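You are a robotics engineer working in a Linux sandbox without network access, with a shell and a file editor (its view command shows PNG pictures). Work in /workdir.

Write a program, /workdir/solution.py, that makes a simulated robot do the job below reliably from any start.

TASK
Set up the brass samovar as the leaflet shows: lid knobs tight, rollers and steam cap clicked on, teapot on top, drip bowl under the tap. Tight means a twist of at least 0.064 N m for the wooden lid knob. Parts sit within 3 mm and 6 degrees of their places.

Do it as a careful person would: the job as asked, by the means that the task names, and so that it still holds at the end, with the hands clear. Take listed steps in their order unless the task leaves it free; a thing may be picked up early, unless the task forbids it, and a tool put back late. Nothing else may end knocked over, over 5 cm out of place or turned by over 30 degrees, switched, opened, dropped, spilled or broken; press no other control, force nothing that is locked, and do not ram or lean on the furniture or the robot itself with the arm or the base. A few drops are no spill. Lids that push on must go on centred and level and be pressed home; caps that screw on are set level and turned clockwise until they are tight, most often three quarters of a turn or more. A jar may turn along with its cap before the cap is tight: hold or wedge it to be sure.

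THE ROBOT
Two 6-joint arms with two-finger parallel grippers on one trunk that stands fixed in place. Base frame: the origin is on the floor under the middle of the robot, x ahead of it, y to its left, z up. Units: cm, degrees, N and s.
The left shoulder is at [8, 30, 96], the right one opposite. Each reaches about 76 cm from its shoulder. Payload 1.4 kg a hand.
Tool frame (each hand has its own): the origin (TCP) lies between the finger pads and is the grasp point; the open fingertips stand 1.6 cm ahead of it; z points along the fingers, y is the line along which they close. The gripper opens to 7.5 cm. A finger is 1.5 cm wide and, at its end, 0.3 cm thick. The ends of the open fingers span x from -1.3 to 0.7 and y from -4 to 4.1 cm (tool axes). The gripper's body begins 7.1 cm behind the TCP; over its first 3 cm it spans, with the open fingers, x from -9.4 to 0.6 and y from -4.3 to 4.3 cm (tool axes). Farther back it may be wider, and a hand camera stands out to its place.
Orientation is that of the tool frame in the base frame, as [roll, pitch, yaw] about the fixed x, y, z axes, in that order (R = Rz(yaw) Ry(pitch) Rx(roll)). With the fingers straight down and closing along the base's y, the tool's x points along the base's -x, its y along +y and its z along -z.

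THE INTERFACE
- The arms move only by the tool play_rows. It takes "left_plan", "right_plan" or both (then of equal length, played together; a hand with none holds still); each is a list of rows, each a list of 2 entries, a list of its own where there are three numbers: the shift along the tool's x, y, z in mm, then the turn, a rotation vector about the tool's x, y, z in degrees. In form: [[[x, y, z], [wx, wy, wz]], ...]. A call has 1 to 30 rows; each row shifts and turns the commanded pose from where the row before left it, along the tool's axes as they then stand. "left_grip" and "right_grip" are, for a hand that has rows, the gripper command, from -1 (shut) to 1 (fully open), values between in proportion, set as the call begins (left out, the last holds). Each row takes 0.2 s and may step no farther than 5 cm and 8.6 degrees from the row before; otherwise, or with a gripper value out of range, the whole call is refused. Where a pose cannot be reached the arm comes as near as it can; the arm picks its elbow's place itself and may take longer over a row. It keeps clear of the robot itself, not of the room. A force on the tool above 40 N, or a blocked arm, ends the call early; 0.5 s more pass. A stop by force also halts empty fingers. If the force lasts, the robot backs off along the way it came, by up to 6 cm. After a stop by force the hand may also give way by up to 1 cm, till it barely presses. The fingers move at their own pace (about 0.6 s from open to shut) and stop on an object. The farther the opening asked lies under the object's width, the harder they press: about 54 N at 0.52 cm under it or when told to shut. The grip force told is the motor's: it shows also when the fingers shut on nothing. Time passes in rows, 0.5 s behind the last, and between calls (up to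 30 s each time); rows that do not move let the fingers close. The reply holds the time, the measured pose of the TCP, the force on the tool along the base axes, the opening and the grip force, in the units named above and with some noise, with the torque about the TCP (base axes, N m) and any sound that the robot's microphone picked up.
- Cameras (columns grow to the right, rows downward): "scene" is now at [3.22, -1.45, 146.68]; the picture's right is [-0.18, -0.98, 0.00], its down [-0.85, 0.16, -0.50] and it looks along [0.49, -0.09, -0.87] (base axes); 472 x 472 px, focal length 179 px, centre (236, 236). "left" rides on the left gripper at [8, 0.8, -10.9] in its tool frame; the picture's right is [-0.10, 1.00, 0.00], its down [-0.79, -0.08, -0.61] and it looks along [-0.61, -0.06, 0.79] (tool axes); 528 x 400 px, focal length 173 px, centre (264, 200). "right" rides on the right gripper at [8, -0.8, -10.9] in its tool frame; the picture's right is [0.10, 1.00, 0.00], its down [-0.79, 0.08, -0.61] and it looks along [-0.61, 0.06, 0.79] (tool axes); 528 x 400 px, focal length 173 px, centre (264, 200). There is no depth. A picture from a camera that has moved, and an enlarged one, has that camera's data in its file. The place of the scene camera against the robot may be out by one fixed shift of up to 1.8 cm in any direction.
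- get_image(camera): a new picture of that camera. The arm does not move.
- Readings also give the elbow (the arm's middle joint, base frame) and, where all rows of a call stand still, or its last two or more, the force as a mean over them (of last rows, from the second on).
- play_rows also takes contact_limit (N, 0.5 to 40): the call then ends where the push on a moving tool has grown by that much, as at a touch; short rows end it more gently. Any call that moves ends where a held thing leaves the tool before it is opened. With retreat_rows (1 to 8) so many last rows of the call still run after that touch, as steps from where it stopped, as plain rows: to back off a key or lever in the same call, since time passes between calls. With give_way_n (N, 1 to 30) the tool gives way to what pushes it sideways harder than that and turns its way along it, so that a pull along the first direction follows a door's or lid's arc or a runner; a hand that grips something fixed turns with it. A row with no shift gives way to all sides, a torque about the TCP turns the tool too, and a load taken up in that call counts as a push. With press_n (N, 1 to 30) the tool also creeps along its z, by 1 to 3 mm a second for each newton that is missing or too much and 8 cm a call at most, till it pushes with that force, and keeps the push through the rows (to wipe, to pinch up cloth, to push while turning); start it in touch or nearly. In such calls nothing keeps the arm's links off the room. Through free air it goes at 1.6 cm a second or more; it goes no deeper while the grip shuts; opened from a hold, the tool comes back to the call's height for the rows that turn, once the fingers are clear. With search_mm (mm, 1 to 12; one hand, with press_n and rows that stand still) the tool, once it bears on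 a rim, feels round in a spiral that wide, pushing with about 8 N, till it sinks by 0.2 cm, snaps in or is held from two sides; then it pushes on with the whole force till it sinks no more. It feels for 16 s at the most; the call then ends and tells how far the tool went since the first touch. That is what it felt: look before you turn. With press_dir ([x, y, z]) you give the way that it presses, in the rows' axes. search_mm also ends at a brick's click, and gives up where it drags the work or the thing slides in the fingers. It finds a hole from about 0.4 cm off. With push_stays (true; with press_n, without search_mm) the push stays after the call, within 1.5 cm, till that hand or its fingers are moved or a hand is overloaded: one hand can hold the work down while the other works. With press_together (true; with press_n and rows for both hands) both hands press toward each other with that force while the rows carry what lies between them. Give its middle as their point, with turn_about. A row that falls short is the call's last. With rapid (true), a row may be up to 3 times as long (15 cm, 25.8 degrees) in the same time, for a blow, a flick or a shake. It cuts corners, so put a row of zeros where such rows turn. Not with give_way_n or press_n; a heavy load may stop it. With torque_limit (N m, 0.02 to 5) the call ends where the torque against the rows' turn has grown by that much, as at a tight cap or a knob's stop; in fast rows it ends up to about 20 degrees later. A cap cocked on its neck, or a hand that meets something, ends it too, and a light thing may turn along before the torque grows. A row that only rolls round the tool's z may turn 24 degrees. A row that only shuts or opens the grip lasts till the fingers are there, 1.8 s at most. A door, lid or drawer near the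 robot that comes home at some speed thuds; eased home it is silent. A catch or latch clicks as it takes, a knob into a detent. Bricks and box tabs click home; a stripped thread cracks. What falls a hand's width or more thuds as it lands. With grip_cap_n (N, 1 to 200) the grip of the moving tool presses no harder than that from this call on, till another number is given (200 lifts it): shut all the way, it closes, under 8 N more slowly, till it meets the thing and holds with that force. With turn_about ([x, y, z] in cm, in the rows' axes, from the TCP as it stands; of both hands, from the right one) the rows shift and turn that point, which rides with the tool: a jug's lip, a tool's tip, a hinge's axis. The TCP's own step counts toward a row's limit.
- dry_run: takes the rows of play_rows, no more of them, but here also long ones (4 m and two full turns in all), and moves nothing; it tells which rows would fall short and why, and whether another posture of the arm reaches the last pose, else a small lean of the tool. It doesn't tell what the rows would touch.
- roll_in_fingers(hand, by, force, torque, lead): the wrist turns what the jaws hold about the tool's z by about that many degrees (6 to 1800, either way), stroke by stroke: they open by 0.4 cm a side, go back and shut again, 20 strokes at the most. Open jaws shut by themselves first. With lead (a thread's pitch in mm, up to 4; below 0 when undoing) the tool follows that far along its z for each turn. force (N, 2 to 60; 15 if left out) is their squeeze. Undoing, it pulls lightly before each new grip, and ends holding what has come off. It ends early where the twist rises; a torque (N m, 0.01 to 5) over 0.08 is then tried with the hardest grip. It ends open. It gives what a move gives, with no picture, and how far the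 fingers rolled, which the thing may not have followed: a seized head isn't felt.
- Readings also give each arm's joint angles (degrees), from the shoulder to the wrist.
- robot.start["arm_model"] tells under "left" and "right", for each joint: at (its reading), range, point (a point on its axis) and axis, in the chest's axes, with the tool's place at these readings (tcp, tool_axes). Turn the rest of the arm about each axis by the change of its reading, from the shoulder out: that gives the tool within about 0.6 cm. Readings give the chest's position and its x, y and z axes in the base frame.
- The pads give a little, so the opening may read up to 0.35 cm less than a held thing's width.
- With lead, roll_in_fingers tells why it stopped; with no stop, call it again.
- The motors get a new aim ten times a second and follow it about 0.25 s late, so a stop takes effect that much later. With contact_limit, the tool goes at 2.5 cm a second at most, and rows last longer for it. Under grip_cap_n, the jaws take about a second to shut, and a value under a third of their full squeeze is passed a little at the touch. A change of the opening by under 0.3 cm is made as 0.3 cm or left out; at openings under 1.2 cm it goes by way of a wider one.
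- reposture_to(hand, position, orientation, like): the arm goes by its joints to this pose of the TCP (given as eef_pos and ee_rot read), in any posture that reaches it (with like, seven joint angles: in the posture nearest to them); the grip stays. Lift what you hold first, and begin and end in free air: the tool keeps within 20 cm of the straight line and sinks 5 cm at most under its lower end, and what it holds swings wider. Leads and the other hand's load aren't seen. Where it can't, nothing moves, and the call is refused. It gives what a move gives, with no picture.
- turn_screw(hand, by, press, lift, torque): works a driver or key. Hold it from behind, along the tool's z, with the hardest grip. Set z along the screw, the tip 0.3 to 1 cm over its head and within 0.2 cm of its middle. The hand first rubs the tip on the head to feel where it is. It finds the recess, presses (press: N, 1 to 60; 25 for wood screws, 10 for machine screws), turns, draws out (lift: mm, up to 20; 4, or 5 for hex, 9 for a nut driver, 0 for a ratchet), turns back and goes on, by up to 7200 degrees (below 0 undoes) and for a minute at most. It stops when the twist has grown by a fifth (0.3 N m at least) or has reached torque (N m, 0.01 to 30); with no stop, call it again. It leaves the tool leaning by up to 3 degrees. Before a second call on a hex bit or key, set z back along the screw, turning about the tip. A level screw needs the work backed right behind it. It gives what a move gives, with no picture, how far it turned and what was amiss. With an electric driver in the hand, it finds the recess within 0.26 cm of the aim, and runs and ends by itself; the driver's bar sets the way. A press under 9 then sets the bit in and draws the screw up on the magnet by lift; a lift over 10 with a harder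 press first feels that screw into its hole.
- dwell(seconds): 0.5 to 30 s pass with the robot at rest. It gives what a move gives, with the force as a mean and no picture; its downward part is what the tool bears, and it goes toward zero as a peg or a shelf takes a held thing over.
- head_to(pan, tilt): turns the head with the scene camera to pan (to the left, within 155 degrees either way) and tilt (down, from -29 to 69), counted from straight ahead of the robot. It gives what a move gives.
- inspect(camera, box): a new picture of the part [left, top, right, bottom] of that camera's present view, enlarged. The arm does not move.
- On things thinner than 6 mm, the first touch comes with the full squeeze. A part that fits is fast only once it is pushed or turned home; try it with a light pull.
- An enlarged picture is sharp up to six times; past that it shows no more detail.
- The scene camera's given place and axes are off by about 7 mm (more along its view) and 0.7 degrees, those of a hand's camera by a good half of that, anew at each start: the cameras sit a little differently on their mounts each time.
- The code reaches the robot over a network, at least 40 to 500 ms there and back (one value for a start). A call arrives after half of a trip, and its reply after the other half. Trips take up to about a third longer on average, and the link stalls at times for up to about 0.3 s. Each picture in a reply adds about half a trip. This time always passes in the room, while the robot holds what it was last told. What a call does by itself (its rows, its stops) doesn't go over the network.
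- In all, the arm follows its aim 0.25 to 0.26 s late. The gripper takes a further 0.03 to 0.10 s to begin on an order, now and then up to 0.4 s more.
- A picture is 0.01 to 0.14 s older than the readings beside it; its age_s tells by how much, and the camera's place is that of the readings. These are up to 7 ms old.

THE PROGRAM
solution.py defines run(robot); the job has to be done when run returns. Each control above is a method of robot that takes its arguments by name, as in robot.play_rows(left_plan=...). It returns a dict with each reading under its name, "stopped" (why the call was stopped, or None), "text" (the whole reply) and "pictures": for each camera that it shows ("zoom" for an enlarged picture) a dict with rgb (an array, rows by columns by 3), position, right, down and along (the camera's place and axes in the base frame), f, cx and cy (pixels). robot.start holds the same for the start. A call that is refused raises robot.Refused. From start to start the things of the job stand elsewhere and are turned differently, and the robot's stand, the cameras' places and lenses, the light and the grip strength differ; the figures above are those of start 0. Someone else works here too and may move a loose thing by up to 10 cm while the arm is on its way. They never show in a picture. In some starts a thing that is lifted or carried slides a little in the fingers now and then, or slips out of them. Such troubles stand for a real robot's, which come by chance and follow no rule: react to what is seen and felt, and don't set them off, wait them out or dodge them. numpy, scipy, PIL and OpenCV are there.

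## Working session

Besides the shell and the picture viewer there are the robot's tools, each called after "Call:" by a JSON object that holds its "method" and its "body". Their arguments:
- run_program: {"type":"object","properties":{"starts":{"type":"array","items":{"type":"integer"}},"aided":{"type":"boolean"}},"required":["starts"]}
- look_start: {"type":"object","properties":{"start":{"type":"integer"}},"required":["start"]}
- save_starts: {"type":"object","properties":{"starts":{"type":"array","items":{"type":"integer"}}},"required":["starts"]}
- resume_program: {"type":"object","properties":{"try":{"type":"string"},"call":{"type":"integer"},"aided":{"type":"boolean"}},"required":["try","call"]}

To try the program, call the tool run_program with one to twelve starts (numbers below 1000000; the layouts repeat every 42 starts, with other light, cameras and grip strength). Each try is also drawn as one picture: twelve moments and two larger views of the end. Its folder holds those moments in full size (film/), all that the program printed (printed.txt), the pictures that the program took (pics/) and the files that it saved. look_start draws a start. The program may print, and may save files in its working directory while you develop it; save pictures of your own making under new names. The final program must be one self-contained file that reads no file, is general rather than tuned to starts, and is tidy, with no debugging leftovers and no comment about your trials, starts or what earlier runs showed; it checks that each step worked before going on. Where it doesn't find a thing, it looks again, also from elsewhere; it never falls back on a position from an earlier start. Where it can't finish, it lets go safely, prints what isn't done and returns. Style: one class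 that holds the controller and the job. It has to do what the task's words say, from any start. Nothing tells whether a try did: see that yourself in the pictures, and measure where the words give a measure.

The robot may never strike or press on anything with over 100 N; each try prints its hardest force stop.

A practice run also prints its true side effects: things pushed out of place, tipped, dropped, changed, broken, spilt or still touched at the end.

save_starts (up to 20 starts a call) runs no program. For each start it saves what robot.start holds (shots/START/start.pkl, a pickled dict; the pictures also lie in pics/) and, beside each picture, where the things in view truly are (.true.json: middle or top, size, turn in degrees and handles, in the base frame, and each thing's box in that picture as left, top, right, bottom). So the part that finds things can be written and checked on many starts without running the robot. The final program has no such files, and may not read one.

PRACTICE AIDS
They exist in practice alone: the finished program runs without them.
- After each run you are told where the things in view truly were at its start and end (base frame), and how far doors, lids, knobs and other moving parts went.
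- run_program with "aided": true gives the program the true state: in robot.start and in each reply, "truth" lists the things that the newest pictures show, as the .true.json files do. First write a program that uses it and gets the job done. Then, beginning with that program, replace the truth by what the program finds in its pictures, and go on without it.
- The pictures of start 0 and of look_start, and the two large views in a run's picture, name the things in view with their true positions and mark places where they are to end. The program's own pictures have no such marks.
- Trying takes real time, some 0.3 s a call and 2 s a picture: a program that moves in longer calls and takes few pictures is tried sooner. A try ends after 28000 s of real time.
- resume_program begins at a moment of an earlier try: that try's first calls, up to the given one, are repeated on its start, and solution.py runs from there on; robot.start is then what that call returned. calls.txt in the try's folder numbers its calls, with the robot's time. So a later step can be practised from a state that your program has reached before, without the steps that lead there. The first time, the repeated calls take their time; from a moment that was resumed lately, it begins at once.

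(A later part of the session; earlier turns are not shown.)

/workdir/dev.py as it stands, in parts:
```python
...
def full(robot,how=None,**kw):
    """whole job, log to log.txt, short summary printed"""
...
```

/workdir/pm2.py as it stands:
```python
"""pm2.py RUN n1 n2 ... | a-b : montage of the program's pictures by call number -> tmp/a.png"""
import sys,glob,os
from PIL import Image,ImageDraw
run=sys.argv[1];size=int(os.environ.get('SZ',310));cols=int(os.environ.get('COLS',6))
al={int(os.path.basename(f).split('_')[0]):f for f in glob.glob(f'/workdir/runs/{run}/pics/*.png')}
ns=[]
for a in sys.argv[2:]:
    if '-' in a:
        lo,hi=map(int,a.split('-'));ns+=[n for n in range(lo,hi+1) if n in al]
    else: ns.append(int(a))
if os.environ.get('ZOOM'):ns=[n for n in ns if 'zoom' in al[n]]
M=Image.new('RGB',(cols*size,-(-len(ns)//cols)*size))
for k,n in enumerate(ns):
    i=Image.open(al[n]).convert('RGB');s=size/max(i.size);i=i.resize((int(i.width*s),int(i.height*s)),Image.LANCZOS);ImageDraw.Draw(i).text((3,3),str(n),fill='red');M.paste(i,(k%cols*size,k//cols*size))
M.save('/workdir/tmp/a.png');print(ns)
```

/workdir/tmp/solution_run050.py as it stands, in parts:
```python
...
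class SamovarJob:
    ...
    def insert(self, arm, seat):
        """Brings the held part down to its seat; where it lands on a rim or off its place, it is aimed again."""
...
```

View /workdir/tmp/a.png

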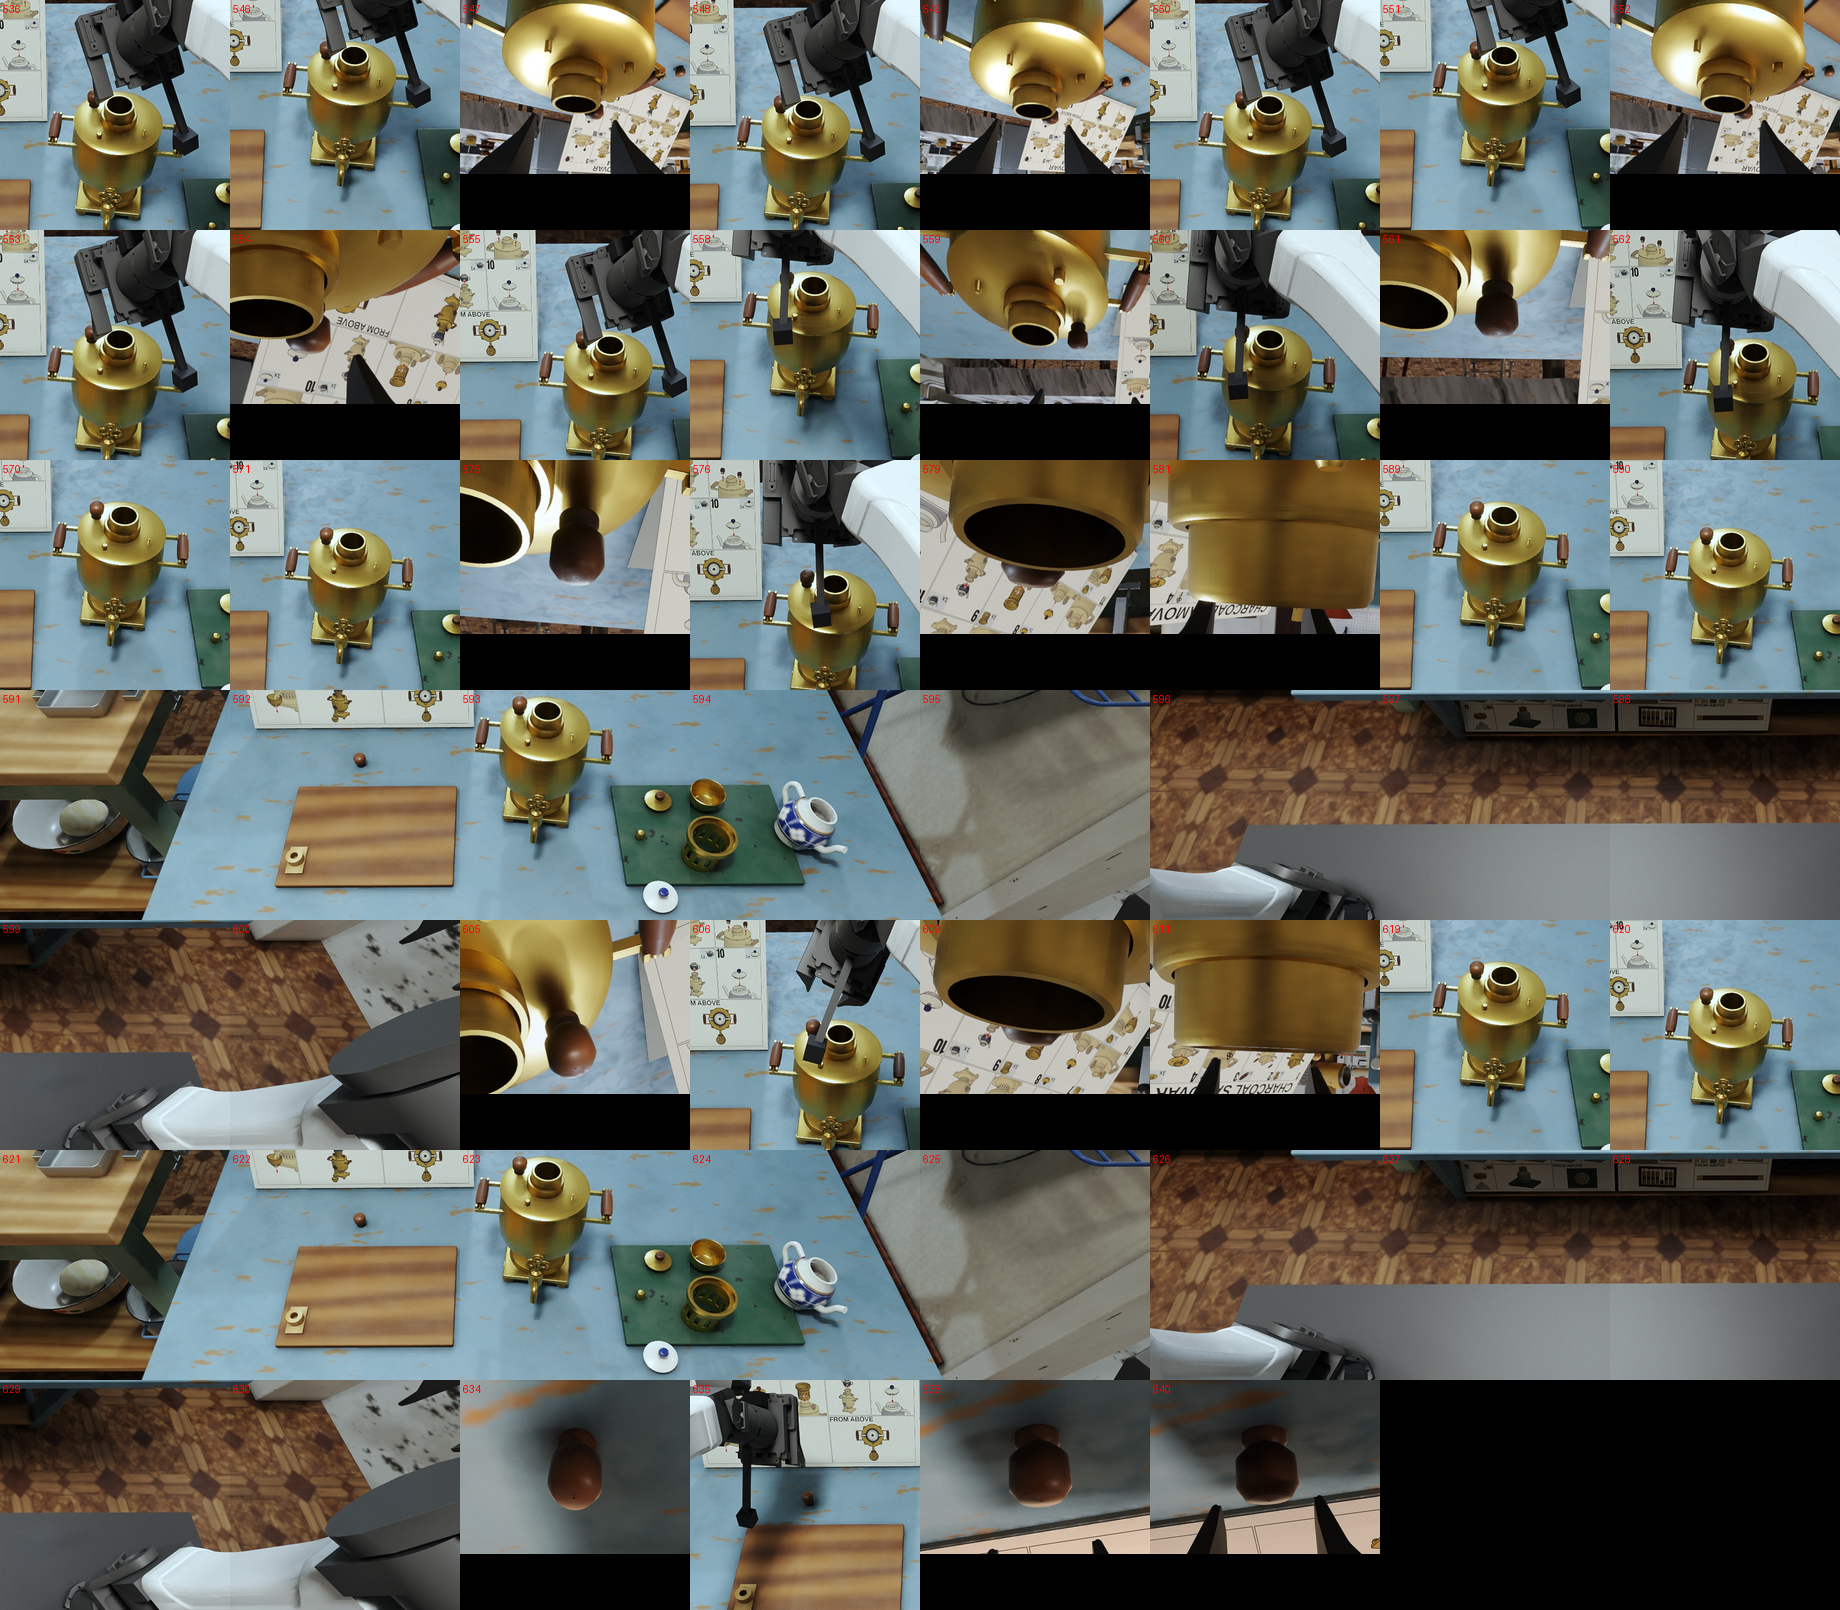

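```bash
cd /workdir; ZOOM=1 SZ=200 COLS=9 python3 pm2.py 050_start35 641-760; cat dev.py
```

```text
[648, 651, 663, 664, 671, 673, 678, 681, 685, 686, 688, 689, 693, 694, 704, 705, 712, 713, 717, 718, 719, 720, 721, 722, 723, 724, 725, 726, 727, 753, 754, 755, 756, 757, 758, 759, 760]
"""dev harness: logs calls, pictures and checkpoints; loaded by solution.py while developing"""
import sys;sys.path.insert(0,'/workdir')
from dv import *
import dv,traceback,io
class Spy:
    def __init__(s,robot,n=0): s.r=robot;s.n=n;s.start=robot.start;s.Refused=robot.Refused;s.truth=None
    def __getattr__(s,k):
        f=getattr(s.r,k)
        def g(**kw):
            s.n+=1;r=f(**kw);s.last=r
            if 'truth' in r: s.truth=r['truth']
            return r
        return g
class Pk(pickle.Pickler):
    def persistent_id(s,o):
        for k in ('SAMOVAR','CUTTING_BOARD','GREEN_BOARD','TABLE','LEAFLET','PALM','FOREARM','WRIST','CHEST'):
            if o is getattr(dv,k):return k
        if isinstance(o,Kind):return f'KINDS[{KINDS.index(o)}]'
        if isinstance(o,Seat):return f'SEATS[{SEATS.index(o)}]'
        if isinstance(o,Grip):return [f'KINDS[{i}].grips[{k.grips.index(o)}]' for i,k in enumerate(KINDS) if o in k.grips][0]
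        if isinstance(o,Shape):return ([f'KINDS[{i}].shape' for i,k in enumerate(KINDS) if k.shape is o]+[f'FINGERS[{i}]' for i in(0,1) if FINGERS[i] is o])[0]
class Un(pickle.Unpickler):
    def persistent_load(s,k): return eval(k,vars(dv))
def dump(o,f): Pk(open(f,'wb')).dump(o)
def load(f): return Un(open(f,'rb')).load()
class DevJob(SamovarJob):
    loud=False
    def __init__(s,robot):
        super().__init__(Spy(robot));s.log=[];s.notes=[]
    def play(s,arm,commands,opening=None,**o):
        r0=arm.readings.copy()
        try: super().play(arm,commands,opening,**o)
        finally:
            r=s.reply;h=arm.name
            s.log.append(dict(n=s.robot.n,h=h,r0=r0,r=arm.readings.copy(),c=arm.command.copy(),push=norm(arm.push),bias=arm.bias.copy(),held=arm.held and arm.held.kind.name,F=r[h+'_contact_force'],M=r[h+'_torque'],t=r['time_s'],w=arm.width,raw=np.delete(r[h+'_joint angles'],2),chest=r['chest position']))
    def state(s): return {k:v for k,v in s.__dict__.items() if k not in('robot','log','scene','reply','lastobs','only','limit','ntr')}
    def checkpoint(s,tag):
        s.take(s.robot.dwell(seconds=0.5));dump((s.state(),s.robot.start),f'ck_{s.robot.n:04d}.pk');print(f'CK {s.robot.n} {tag} t={s.reply["time_s"]:.0f} cpu={time.process_time():.0f}')
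    def restore(s,d,n):
        st,start=load(f'/workdir/runs/{d}/ck_{n:04d}.pk');s.__dict__.update(st);[setattr(a,'push',0*Z) for a in s.arms];s.take(s.robot.start);s.robot.start=start;s.robot.n=n
    def show(s,pics,tag):
        if not pics: return
        ims=[overlay(p,min(1.2,640/p.size[0]),f'{s.robot.n} {tag}',p.camera is not s.head) for p in pics]
        sheet(ims,3,f'v{s.robot.n:04d}_{tag}.jpg')
    def done(s): pickle.dump(s.log,open('log.pk','wb'))
    def sight(s,arm,part):
        T=part.middle
        p=super().sight(arm,part);s.show([p],'sight');print(f'  {s.robot.n} sight {p.score(part):.2f} moved',part.middle-T,s.tr(part)[-22:]) if s.loud or norm(part.middle-T)>.25 else 0;return p
    def check_hold(s,arm):
        T=arm.held.T.copy();v=super().check_hold(arm);s.show([v],'hold');r=rotvec(arm.held.T@inv(T));(s.loud or v.support(arm.held)[0]<.35 or norm(r)>5) and print(f'  {s.robot.n} hold {v.support(arm.held)[0]:.2f} w{arm.width}',apply(arm.held.T,arm.grasp.middle)-Z*arm.grasp.depth,r.round(1));return v
    def watch(s,arm,seat):
        o=s.seat_offset(arm.held,seat);P=super().watch(arm,seat);s.show(P,'watch')
        s.loud and dump((s.state(),[pack(q) for q in P]),f'w_{s.robot.n:04d}.pk')
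        (s.loud or norm(s.seat_offset(arm.held,seat)-o)>.25 or min(p.support(arm.held)[0] for p in P)<.25) and print(f'  {s.robot.n} watch',[round(p.support(arm.held)[0],2) for p in P],s.seat_offset(arm.held,seat),'d',round(norm(s.seat_offset(arm.held,seat)-o),2),'tilt',s.misfit(arm.held,seat)[2].round(1),s.tr(arm.held)[-22:]);return P
    def tr(s,part):
        T=s.robot.truth
        if not T:return ''
        T=T['things'] if isinstance(T,dict) else T
        S=[t for t in T if 'charcoal' in t['name']];c=[t for t in T if NAMES.get(t['name']) is part.kind]
        if S:s.S=upright(S[0]['centre'],S[0]['yaw']+90)@pose((3.4,0,-10.3))
        if not c or not hasattr(s,'S'):return ''
        m=apply(inv(s.samovar.T),part.middle);t=min(c,key=lambda t:norm(apply(inv(s.S),t['centre'])-m))
        return f"true {apply(inv(s.S),t['centre'])} y{t['yaw']:.0f} t{t['tilt']} err {(m-apply(inv(s.S),t['centre'])).round(1)}"
    def feel(s,arm,seat,tag=''):
        r=s.reply;print(f'  {s.robot.n} {tag}',s.seat_offset(arm.held,seat),'tilt',s.misfit(arm.held,seat)[2].round(1))
    def take(s,r):
        if r.get('heard'):print(f'  {s.robot.n} HEARD',r['heard'],[round(norm(a.push),1) for a in s.arms])
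        super().take(r)
    def pick(s,arm,part,hold,tool):
        g=part.kind.grips[hold];print(f'  {s.robot.n} pick',part.kind.name,arm.name,'tilt',round(angle_between(tool[:3,2],-Z)),'grip',g.width,g.depth,'at',part.middle.round(),'t',round(angle_between(part.T[:3,2],Z)));return super().pick(arm,part,hold,tool)
    def put_down(s,arm,stop=None):
        p=arm.held;super().put_down(arm,stop);print(f'  {s.robot.n} put down','planned' if stop is not None else 'easy',p.middle.round(1),'t',round(angle_between(p.T[:3,2],Z)))
    def rake(s,part):
        print(f'  {s.robot.n} rake',part.kind.name,part.middle.round(1),s.tr(part));super().rake(part);print(f'  {s.robot.n} raked to',part.middle.round(1),s.tr(part))
    def examine(s,part):
        try: P=super().examine(part);s.show(P,'examine');return P
        except Failed: print(f'  {s.robot.n} examine failed at',part.middle.round(1));raise
    def enter(s,arm,seat,rim,stray):
        ok=super().enter(arm,seat,rim,stray);(s.loud or not ok) and s.feel(arm,seat,f'enter {rim} {ok}');return ok
    def bed(s,arm,seat):
        ok=super().bed(arm,seat);s.feel(arm,seat,f'bed {ok}');return ok
    def turn_home(s,part):
        a=s.misturn(part);super().turn_home(part);print(f'  {s.robot.n} turned home {part.kind.name} from {a:.1f}')
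    def sits(s,part,slack):
        ok=super().sits(part,slack);P=s.lastobs;seat=part.seat;s.show(P,'sits');print(f'  {s.robot.n} sits {part.kind.name} {ok}',[round(p.support(part)[0],2) for p in P],s.seat_offset(part,seat),f'tilt {s.misfit(part,seat)[2]:.1f} turn {s.misturn(part):.1f}',s.tr(part));return ok
    def centred(s,part,slack):
        ok=super().centred(part,slack);print(f'  {s.robot.n} centred {part.kind.name} {ok}',s.seat_offset(part,part.seat),f'turn {s.misturn(part):.1f}',s.tr(part));return ok
    def observe(s,P,*a,**k):
        s.lastobs=P;return super().observe(P,*a,**k)
    def track_samovar(s):
        T=s.samovar.T;super().track_samovar();d=twist(inv(T)@s.samovar.T)[[0,1,5]]
        if norm(d*[1,1,.1])>.12 or s.loud: s.tr(s.parts[0]);print(f'  {s.robot.n} samovar moved',d,'err',twist(inv(s.S)@s.samovar.T)[[0,1,5]] if hasattr(s,'S') else '')
    def holds_fast(s,arm):
        r=super().holds_fast(arm);print(f'  {s.robot.n} pull {r}');return r
    def present(s,arm,seat):
        super().present(arm,seat);print(f'  {s.robot.n} present',seat.name,arm.name,'tilt',round(angle_between(arm.hand.T[:3,2],-Z)),'in hand',apply(arm.held.T,arm.grasp.middle)-Z*arm.grasp.depth)
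    def lid_turn(s,lid):
        r=super().lid_turn(lid);abs(r)>5 and print(f'  {s.robot.n} lid turn {r:.1f}',s.tr(lid));return r
    def twirl(s,arm,knob,tools,firm):
        step,drag=super().twirl(arm,knob,tools,firm);firm and print(f'  {s.robot.n} stroke {5*step} turned {knob.turned} drag {drag:.2f}');return step,drag
    def tighten(s,knob):
        s.sc=knob;s.drags=[]
        try: super().tighten(knob)
        finally:
            s.sc=None;print(f'  {s.robot.n} tighten turned {knob.turned} fast {knob.fast}');open('screw.txt','a').write('\n'.join(s.drags)+'\n')
    sc=None
    def drive(s,arm,*a,**k):
        r=super().drive(arm,*a,**k)
        if s.sc and s.sc.seat:
            d=apply(arm.hand.T,Z*TURNING.depth)-s.goal(s.sc.seat)[:3,3]
            s.drags.append(f"{s.robot.n} w{arm.width:.2f} {d} az{heading(arm.hand.T[:3,2]):4.0f} Mz {s.reply[arm.name+'_torque'][2]} T{s.sc.turned} "+s.tr(s.sc)[:32]+str(getattr(s,'S',np.eye(4))[:2,3]))
        return r
    def do_step(s,seat):
        super().do_step(seat);s.checkpoint(seat.name)
    def begin(s):
        super().begin();s.loosely()
    def loosely(s):
        print(f'  {s.robot.n} loose:',' '.join(f'{p.kind.name.split()[-1]}({p.middle[0]:.0f},{p.middle[1]:.0f},t{angle_between(p.T[:3,2],Z):.0f})' for p in s.parts if not p.parent))
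    def recover(s,seat):
        s.show([s.picture(None,s.samovar.middle,35)],'trouble');n=len(s.parts);super().recover(seat);n<12 and s.loosely()
    only=None;limit=12;ntr=0
    def open_seats(s):
        s.ntr>s.limit and s.__dict__.setdefault('said',0)==0 and (print('LIMIT'),setattr(s,'said',1))
        return [] if s.ntr>s.limit else [x for x in super().open_seats() if s.only is None or SEATS.index(x) in s.only]
    def report(s,t):
        s.ntr+=1;print(f'Trouble {s.robot.n}: {t}.')
        if not isinstance(t,Failed): print(''.join(traceback.format_exc().splitlines(True)[-12:]).replace('^','').replace('~',''));s.ntr+=4
    def true(s,name):
        T=s.robot.truth;T=T['things'] if isinstance(T,dict) else T
        return [(t['centre'],t['yaw'],t['tilt'],*[(k,t[k]) for k in t if k not in('name','centre','yaw','tilt','size','box','foot_top_z')]) for t in T if name in t['name'] and t['centre'][2]>85]
def start_no(): return int(os.getcwd().split('start')[-1])
def full(robot,how=None,**kw):
    """whole job, log to log.txt, short summary printed"""
    import contextlib
    J=DevJob(robot);J.__dict__.update(kw);t0=time.time()
    with open('log.txt','w',buffering=1) as f,contextlib.redirect_stdout(f):
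        try: (how or (lambda J:J.run()))(J)
        except Exception: print('EXC',''.join(traceback.format_exc().splitlines(True)[-12:]).replace('^','').replace('~',''))
    J.done();L=open('log.txt').read().splitlines()
    print(f'calls {J.robot.n} t {J.reply["time_s"]:.0f} real {time.time()-t0:.0f} troubles',sum(l.startswith('Trouble') for l in L),'|','STOPPED AT DEV LIMIT' if J.ntr>J.limit else [l for l in L if l.strip()][-1][:150])
def pack(q): return (dict(rgb=q.rgb,f=q.f,cx=q.centre[0]+.5,cy=q.centre[1]+.5,cast=q.cast),q.camera,q.things,q.screens)
def unpack(t): return Picture(*t)
def true_parts(J,T=None):
    """the true parts in the program's frame: kind, middle, yaw, tilt"""
    T=T or J.robot.truth;T=T['things'] if isinstance(T,dict) else T
    S=[t for t in T if 'charcoal' in t['name']][0];M=J.samovar.T@inv(upright(S['centre'],S['yaw']+90)@pose((3.4,0,-10.3)))
    return [(NAMES[t['name']],apply(M,t['centre']),t['yaw'],t['tilt']) for t in T if t['name'] in NAMES and isinstance(NAMES[t['name']],Kind)]
```

View /workdir/tmp/a.png

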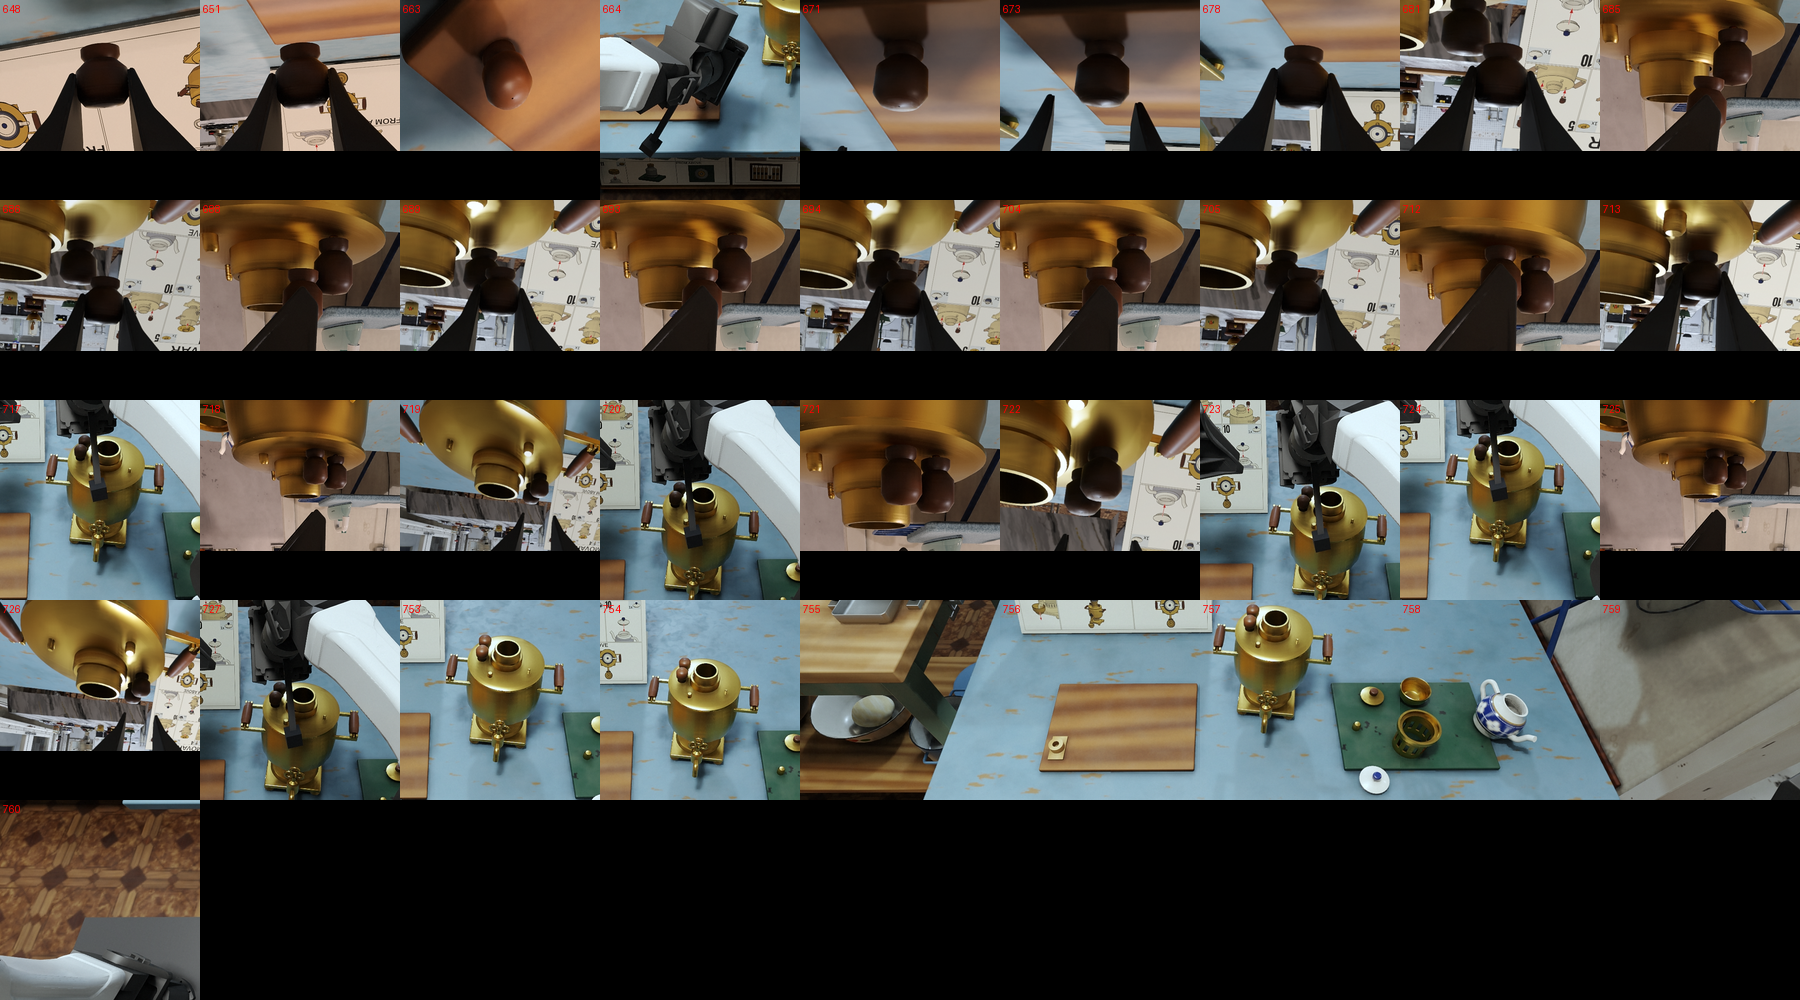

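```bash
cd /workdir; cat > solution.py <<'EOF'
import sys;sys.path.insert(0,'/workdir')
from dev import *
def run(robot): full(robot, limit=2, only=[0,1,2,3,4])
EOF
SZ=460 COLS=4 python3 pm2.py 050_start35 478 512 532 546 558 570 517 533 547 552 559 554; grep -n "^LID\|^KNOB\|^TURNING" -A12 src/c_parts.py | head -70
```

```text
[478, 512, 532, 546, 558, 570, 517, 533, 547, 552, 559, 554]
153:LID = Kind('ring lid', 'brass', lid_shape(), [Grip((0, 0, 2.15), Y, 5.4)], period=360)
154:KNOB = Kind('lid knob', 'wood', lathe(
155-    0.1, (0.25, 0), (0.77, 0), (0.77, 0.29), (0.56, 0.5), (0.98, 0.85), (1.1, 1.83), (0.85, 2.27), (0, 2.42)),
156-    [Grip((0, 0, 1.5), Y, 2.15, spare=1)], rests=(0, 87, 180), stops=(0, 87))
157:TURNING = Grip((0, 0, 2.0), Y, 2.15, 1.0, 1.0)
158-STEAM_CAP = Kind('steam cap', 'brass', lathe(0.1, (0.4, 0), (0.75, 0), (0.75, 1), (0.52, 1.39), (0, 1.5)),
159-                 [Grip((0, 0, 0.9), Y, 1.5)], rests=(0, 90), falls=(180,), stops=(0, 90))
160-FLUE_CAP = Kind('flue cap', 'brass', lathe(
161-    0.13, (0, 0), (1.65, 0), (1.65, 0.6), (2.26, 0.6), (2.26, 0.85), (1.25, 1.15), (0.4, 1.4), (0.4, 1.62), (0.77, 1.65),
162-    (0.77, 2.22), (0.55, 2.44), (0, 2.5)), [Grip((0, 0, 2.15), Y, 1.55), Grip((0, 0, 0.72), Y, 4.5, 0.8, cost=2)],
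163-    falls=(137,), stops=(0, 60))
164-CROWN = Kind('crown', 'brass', lathe(
165-    0.25, (2.75, 0), (2.96, 0), (2.96, 4.46), (3.68, 5.21), (3.68, 6), (3.33, 6), (3.33, 5.34), (2.75, 5.34), (2.75, 0)),
166-    [Grip((3.5, 0, 6.15), X, 0.37, spare=0.7, sink=0.25), Grip((0, 0, 1.4), Y, 5.92, 0.9, cost=2)],
167-    falls=(82, 180), stops=(0, 20, 82))
168-TEAPOT = Kind('teapot', 'china', teapot_shape(), [Grip((0, 0, 6.7), Y, 5.1)], period=360)
169-TEAPOT_LID = Kind('teapot lid', 'china', lathe(
```

View /workdir/tmp/a.png

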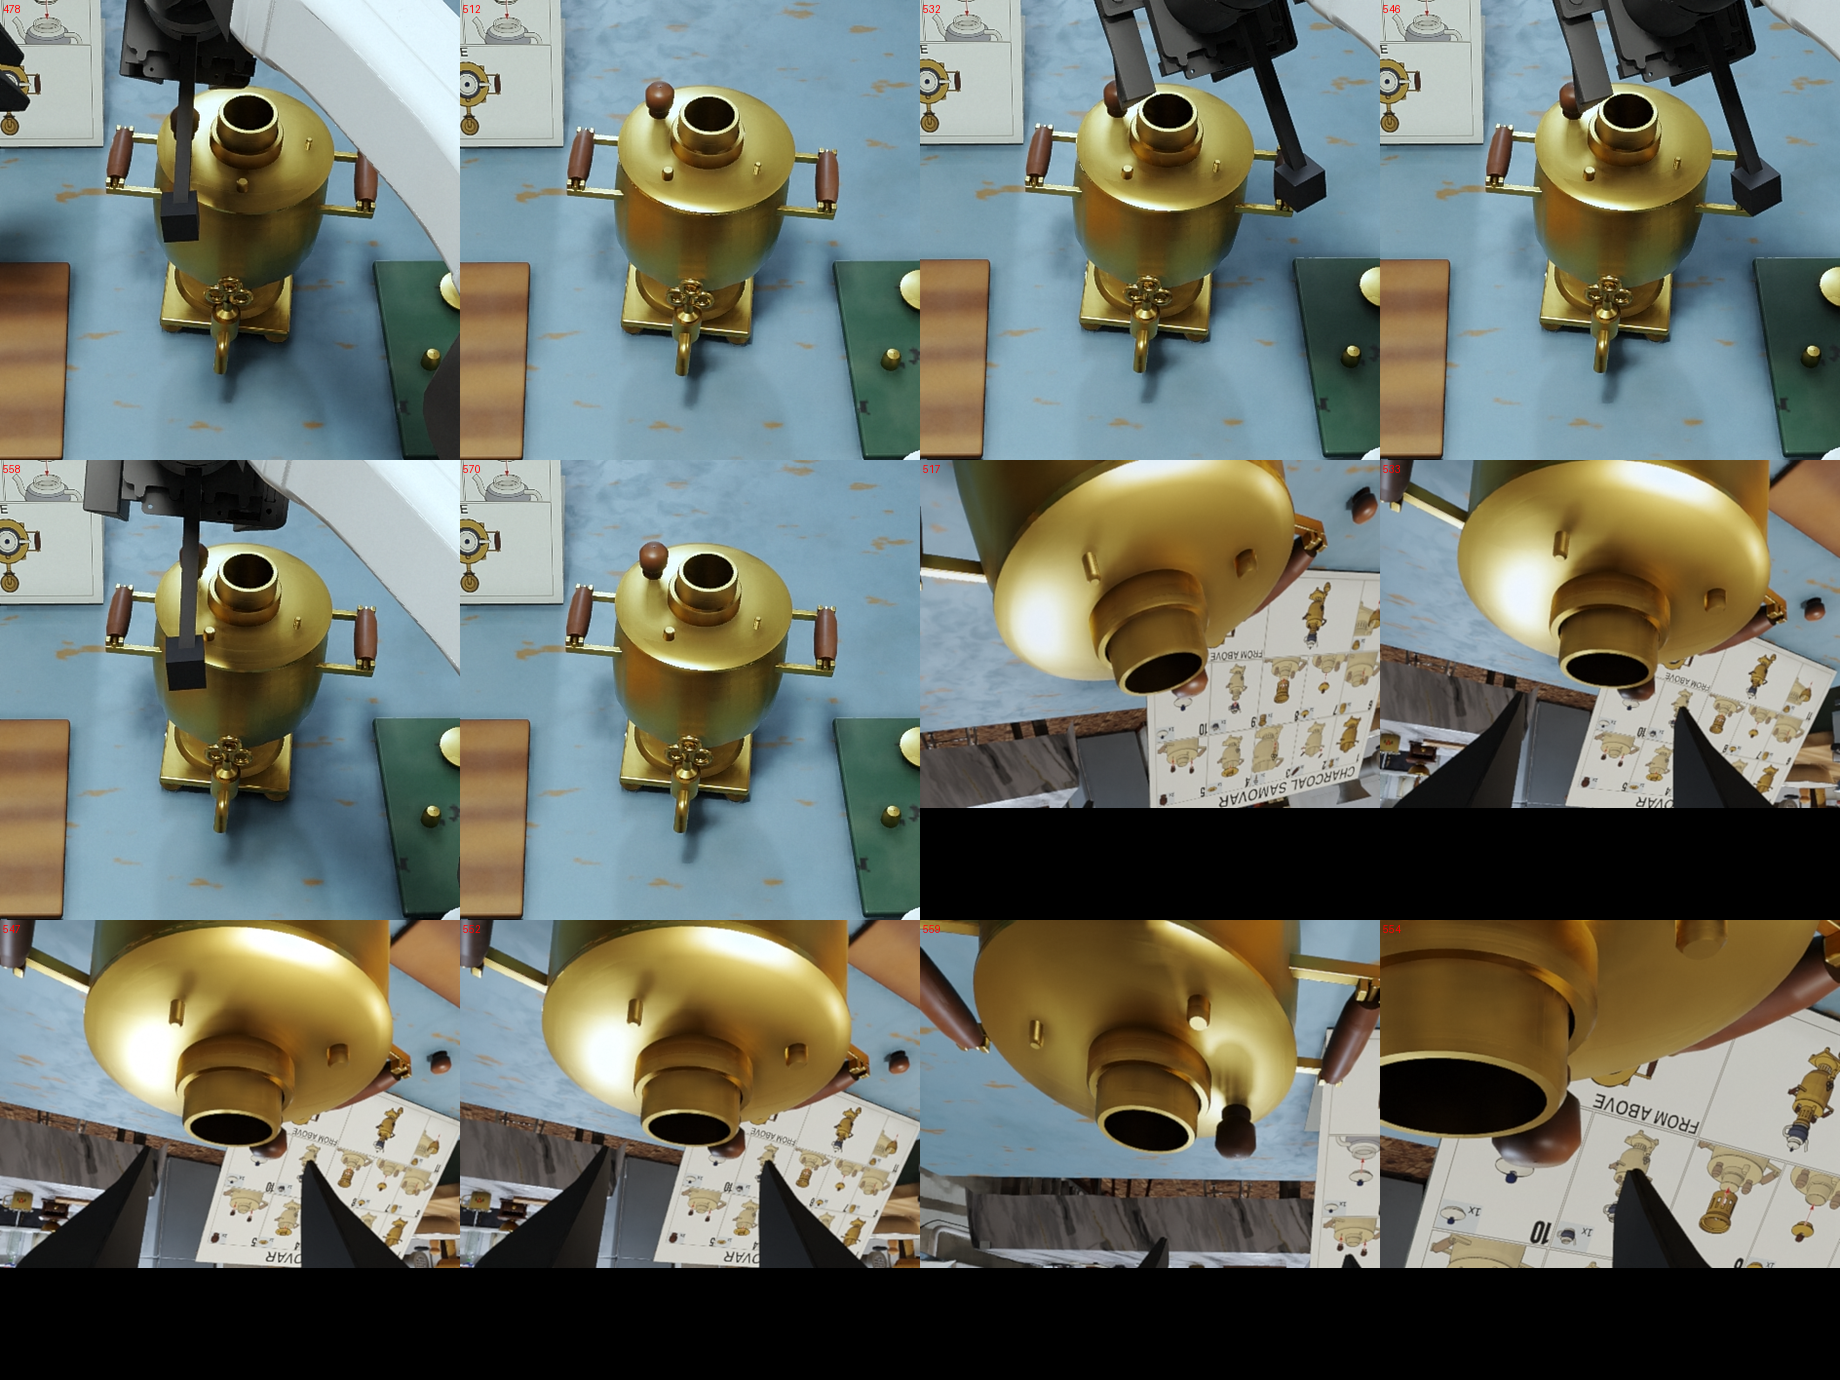

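Call:
{"method": "run_program", "body": {"starts": [35], "aided": true}}

```text
start 35: the program ran to its end; ended at 1113 s after 633 calls; force stops 0; side effects: none; picture: runs/051_start35/film.png
truly, at the start (base frame, cm): brass charcoal samovar middle [57.6, -8.1, 84.3], turned -98.0 degrees; brass ring lid middle [55.0, 13.3, 76.2], turned 20.0 degrees; brass tap key middle [50.1, 34.7, 77.0], turned -110.0 degrees; flue cap middle [59.3, -28.9, 76.2], turned 180.0 degrees; brass crown middle [48.5, -33.9, 78.0], turned 180.0 degrees; little blue teapot middle [52.9, -51.0, 78.2], turned 14.0 degrees; little teapot lid middle [41.3, -26.4, 75.6], turned -92.0 degrees; brass drip bowl middle [59.3, -36.7, 76.5], turned 180.0 degrees; wooden lid knob middle [65.0, 29.6, 75.2], turned -96.0 degrees; wooden handle roller middle [48.7, 24.7, 75.8], turned 90.0 degrees; wooden lid knob middle [69.3, 23.3, 75.2], turned -174.0 degrees; wooden handle roller middle [58.5, 24.7, 75.8], turned 90.0 degrees; small steam cap middle [52.3, -24.8, 75.7], turned -146.0 degrees; striped cutting board middle [53.5, 19.5, 75.3], turned 0.0 degrees; dark green enamel board middle [53.5, -35.5, 74.5], turned 180.0 degrees
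truly, at the end (base frame, cm): brass charcoal samovar middle [57.6, -8.0, 84.3], turned -98.0 degrees; brass ring lid middle [60.9, -8.5, 91.8], turned -98.0 degrees; brass tap key middle [51.3, -7.2, 84.6], turned -97.0 degrees; flue cap middle [59.3, -28.9, 76.2], turned 180.0 degrees; brass crown middle [48.5, -33.9, 78.0], turned 180.0 degrees; little blue teapot middle [52.9, -51.0, 78.2], turned 14.0 degrees; little teapot lid middle [41.3, -26.4, 75.6], turned -92.0 degrees; brass drip bowl middle [59.3, -36.7, 76.5], turned 180.0 degrees; wooden lid knob middle [61.5, -4.0, 92.9], turned -139.0 degrees; wooden handle roller middle [59.7, -17.8, 89.0], turned 83.0 degrees; wooden handle roller middle [62.2, 0.8, 89.0], turned 82.0 degrees; small steam cap middle [52.3, -24.8, 75.7], turned -146.0 degrees
truly, parts that move: noodle machine crank turns from 0 (shut) to 360 (open) degrees: 0 at the start, 0 to 0 on the way, 0 at the end
calls 633 t 1113 real 1651 troubles 1 | The samovar is set up.
```

```bash
cd /workdir; cp tmp/full.py solution.py; sed -n '/ring lid is in place/,$p' runs/051_start35/log.txt | cut -c1-170; head -42 runs/051_start35/screw.txt | cut -c1-150
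```

```text
The ring lid is in place.
  327 pick lid knob left tilt 37 grip 2.15 1.1 at [64. 30. 75.] t 0
  336 hold 0.72 w2.02 [-0.16 -0.01  0.2 ] [-0.3  7.7  0.2]
  346 put down planned [45.8  8.7 76.2] t 1
  350 pick lid knob right tilt 45 grip 2.15 1.1 at [45.  9. 76.] t 0
  363 hold 0.67 w1.96 [-0.03  0.02  0.12] [-0.5  5.8  0.5]
  371 watch [0.71, 0.58] [0.03 0.23 2.6 ] d 0.35 tilt 5.8 6 err [ 0.1 -0.1 -0. ]
  371 present left knob right tilt 51 in hand [-0.09  0.01  0.2 ]
  394 bed True [-0.01 -0.02  0.27] tilt 0.9
  404 sits lid knob True [0.64, 0.59, 0.67] [-0.01 -0.01  0.27] tilt 0.3 turn 0.0 true [-0.21  4.59 19.1 ] y-138 t0 err [ 0.1 -0.   0. ]
  460 lid turn 6.2 true [-0.08  0.06 17.8 ] y-92 t0 err [0.1 0.  0. ]
  475 lid turn 6.3 true [-0.09  0.16 17.8 ] y-92 t0 err [ 0.1 -0.1  0. ]
  486 tighten turned 660 fast False
Trouble 486: stopped in row 6 (left hand): the held thing left the tool; the commanded pose is now the measured one.
  502 lid turn 7.3 true [-0.09  0.16 17.8 ] y-90 t0 err [ 0.1 -0.1 -0. ]
  504 sits ring lid True [0.59, 0.64] [-0.01  0.1  -0.03] tilt 0.2 turn 7.2 true [-0.09  0.16 17.8 ] y-90 t0 err [ 0.1 -0.1 -0. ]
  515 turned home ring lid from 7.2
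  520 sits ring lid True [0.61, 0.61] [ 0.06  0.11 -0.03] tilt 0.2 turn 1.1 true [ 0.01  0.18 17.8 ] y-96 t0 err [ 0.  -0.1 -0. ]
CK 521 ring lid t=933 cpu=146
The ring lid is in place.
  553 lid turn 7.4 true [-0.16 -0.05 17.8 ] y-90 t0 err [ 0.1 -0.  -0. ]
  564 lid turn 8.7 true [-0.08  0.06 17.8 ] y-89 t0 err [ 0.1 -0.1  0. ]
  572 stroke 60 turned 1080 drag -0.06
  575 lid turn 9.1 true [-0.18  0.05 17.8 ] y-89 t0 err [ 0.2 -0.1  0. ]
  584 stroke 60 turned 1140 drag 0.57
  597 stroke 40 turned 1180 drag 1.10
  600 lid turn -18.4 true [-0.08  0.06 17.8 ] y-116 t0 err [ 0. -0. -0.]
  604 lid turn -18.6 true [-0.08  0.06 17.8 ] y-116 t0 err [ 0. -0. -0.]
  606 sits lid knob True [0.66, 0.71] [-0.05 -0.03  0.04] tilt 0.8 turn 0.0 true [ 1.33  4.4  18.9 ] y-157 t0 err [ 0.  0. -0.]
  606 tighten turned 1180 fast True
CK 607 left knob t=1078 cpu=155
The left knob is in place.
  610 lid turn -18.4 true [-0.08  0.06 17.8 ] y-116 t0 err [ 0. -0. -0.]
  612 sits ring lid True [0.64, 0.57] [-0.03  0.06 -0.07] tilt 0.1 turn -18.6 true [-0.08  0.06 17.8 ] y-116 t0 err [ 0. -0. -0.]
  622 turned home ring lid from -18.6
  627 sits ring lid True [0.56, 0.63] [-0.02 -0.01 -0.05] tilt 0.2 turn -0.6 true [-0.06 -0.04 17.8 ] y-98 t0 err [ 0.  0. -0.]
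CK 628 ring lid t=1102 cpu=159
The ring lid is in place.
The samovar is set up.
410 w3.15 [-42.65 -49.62  14.28] az -60 Mz -0.02 T0 true [-0.21  4.59 19.1 ] y-138 t[60.97 -8.57]
412 w3.11 [ 0.05 -0.22  4.33] az -30 Mz -0.03 T0 true [-0.21  4.59 19.1 ] y-138 t[60.97 -8.57]
414 w3.11 [-0.09  0.08  1.41] az -30 Mz -0.02 T0 true [-0.21  4.59 19.1 ] y-138 t[60.97 -8.57]
415 w3.11 [-0.13 -0.2   1.8 ] az   0 Mz -0.03 T0 true [-0.21  4.59 19.1 ] y-138 t[60.97 -8.57]
416 w2.06 [-0.15 -0.06  1.78] az   1 Mz -0.04 T0 true [-0.21  4.59 19.1 ] y-138 t[60.97 -8.57]
417 w2.06 [0.   0.06 1.68] az -59 Mz 0.08 T0 true [-0.21  4.59 19.1 ] y161 t0[60.97 -8.57]
418 w3.16 [-0.15  0.05  1.57] az -60 Mz -0.02 T60 true [-0.21  4.59 19.1 ] y161 t0[60.97 -8.57]
419 w3.16 [0.   0.03 1.61] az   0 Mz -0.04 T60 true [-0.21  4.59 19.1 ] y161 t0[60.97 -8.57]
420 w2.11 [0.14 0.13 1.81] az   0 Mz -0.02 T60 true [-0.22  4.69 19.1 ] y161 t0[60.97 -8.57]
421 w2.11 [0.03 0.01 1.74] az -60 Mz 0.04 T60 true [-0.32  4.67 19.1 ] y101 t0[60.97 -8.57]
422 w3.09 [-0.13 -0.05  1.68] az -60 Mz 0.0 T120 true [-0.32  4.67 19.1 ] y101 t0[60.97 -8.57]
426 w3.09 [-0.1   0.05  1.76] az   0 Mz -0.04 T120 true [-0.22  4.69 19.1 ] y101 t0[60.97 -8.57]
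427 w2.06 [-0.04  0.07  1.75] az   0 Mz 0.0 T120 true [-0.24  4.79 19.1 ] y102 t0[60.97 -8.57]
428 w2.04 [0.05 0.18 1.61] az -59 Mz 0.02 T120 true [-0.32  4.67 19.1 ] y46 t0 [60.97 -8.57]
429 w3.15 [-0.03  0.15  1.67] az -59 Mz 0.04 T180 true [-0.32  4.67 19.1 ] y46 t0 [60.97 -8.57]
430 w3.15 [ 0.   -0.02  1.72] az   0 Mz -0.07 T180 true [-0.32  4.67 19.1 ] y46 t0 [60.97 -8.57]
431 w2.09 [-0.04  0.02  1.7 ] az   0 Mz 0.0 T180 true [-0.33  4.77 19.1 ] y45 t0 [60.97 -8.57]
432 w2.09 [0.06 0.01 1.61] az -59 Mz 0.08 T180 true [-0.32  4.67 19.1 ] y-14 t0[60.97 -8.57]
433 w3.20 [ 0.02 -0.03  1.67] az -59 Mz -0.02 T240 true [-0.32  4.67 19.1 ] y-14 t0[60.97 -8.57]
437 w3.20 [-0.02 -0.08  1.84] az   0 Mz -0.04 T240 true [-0.32  4.67 19.1 ] y-14 t0[60.97 -8.57]
438 w2.11 [-0.   -0.02  1.78] az   0 Mz -0.02 T240 true [-0.33  4.77 19.1 ] y-14 t0[60.97 -8.57]
439 w2.09 [0.07 0.04 1.71] az -60 Mz 0.06 T240 true [-0.32  4.67 19.1 ] y-73 t0[60.97 -8.57]
440 w3.20 [-0.03  0.01  1.66] az -60 Mz 0.03 T300 true [-0.32  4.67 19.1 ] y-74 t0[60.97 -8.57]
441 w3.20 [0.12 0.11 1.83] az   0 Mz -0.02 T300 true [-0.33  4.77 19.1 ] y-74 t0[60.97 -8.57]
442 w2.02 [0.11 0.   1.85] az  -0 Mz 0.0 T300 true [-0.43  4.76 19.1 ] y-73 t0[60.97 -8.57]
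443 w2.02 [ 0.03 -0.09  1.76] az -60 Mz -0.02 T300 true [-0.42  4.66 19.1 ] y-132 t[60.97 -8.57]
444 w3.13 [-0.07 -0.07  1.67] az -60 Mz 0.02 T360 true [-0.42  4.66 19.1 ] y-132 t[60.97 -8.57]
448 w3.13 [-0.04  0.05  1.54] az   0 Mz -0.04 T360 true [-0.43  4.76 19.1 ] y-132 t[60.97 -8.57]
449 w3.13 [0.13 0.15 2.11] az   0 Mz 0.03 T360 true [-0.43  4.76 19.1 ] y-132 t[60.97 -8.57]
450 w2.14 [0.11 0.07 2.08] az   0 Mz 0.03 T360 true [-0.43  4.76 19.1 ] y-133 t[60.97 -8.57]
451 w2.06 [0.   0.08 1.85] az -60 Mz 0.01 T360 true [-0.43  4.76 19.1 ] y-173 t[60.97 -8.57]
452 w3.15 [-0.08  0.04  1.81] az -60 Mz -0.03 T420 true [-0.43  4.76 19.1 ] y-173 t[60.97 -8.57]
453 w3.15 [-0.04  0.01  1.38] az   0 Mz -0.03 T420 true [-0.43  4.76 19.1 ] y-173 t[60.97 -8.57]
454 w3.15 [0.06 0.03 1.94] az   0 Mz -0.03 T420 true [-0.43  4.76 19.1 ] y-173 t[60.97 -8.57]
455 w2.06 [ 0.14 -0.05  1.95] az  -0 Mz -0.02 T420 true [-0.42  4.66 19.1 ] y-174 t[60.97 -8.57]
456 w2.06 [-0.01 -0.09  1.84] az -60 Mz 0.05 T420 true [-0.62  4.63 19.  ] y125 t0[60.97 -8.57]
457 w3.16 [-0.11 -0.09  1.79] az -60 Mz -0.01 T480 true [-0.62  4.63 19.  ] y125 t0[60.97 -8.57]
461 w3.16 [-0.12  0.01  1.3 ] az   0 Mz 0.01 T480 true [-0.62  4.63 19.  ] y125 t0[60.97 -8.57]
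462 w3.16 [-0.08  0.25  1.48] az   0 Mz 0.01 T480 true [-0.62  4.63 19.  ] y125 t0[60.97 -8.57]
463 w3.16 [-0.15 -0.03  1.6 ] az   0 Mz -0.04 T480 true [-0.62  4.63 19.  ] y125 t0[60.97 -8.57]
464 w3.16 [0.04 0.06 2.01] az  -0 Mz 0.0 T480 true [-0.62  4.63 19.  ] y125 t0[60.97 -8.57]
465 w2.11 [-0.06 -0.1   1.79] az  -0 Mz -0.03 T480 true [-0.62  4.63 19.  ] y125 t0[60.97 -8.57]
```

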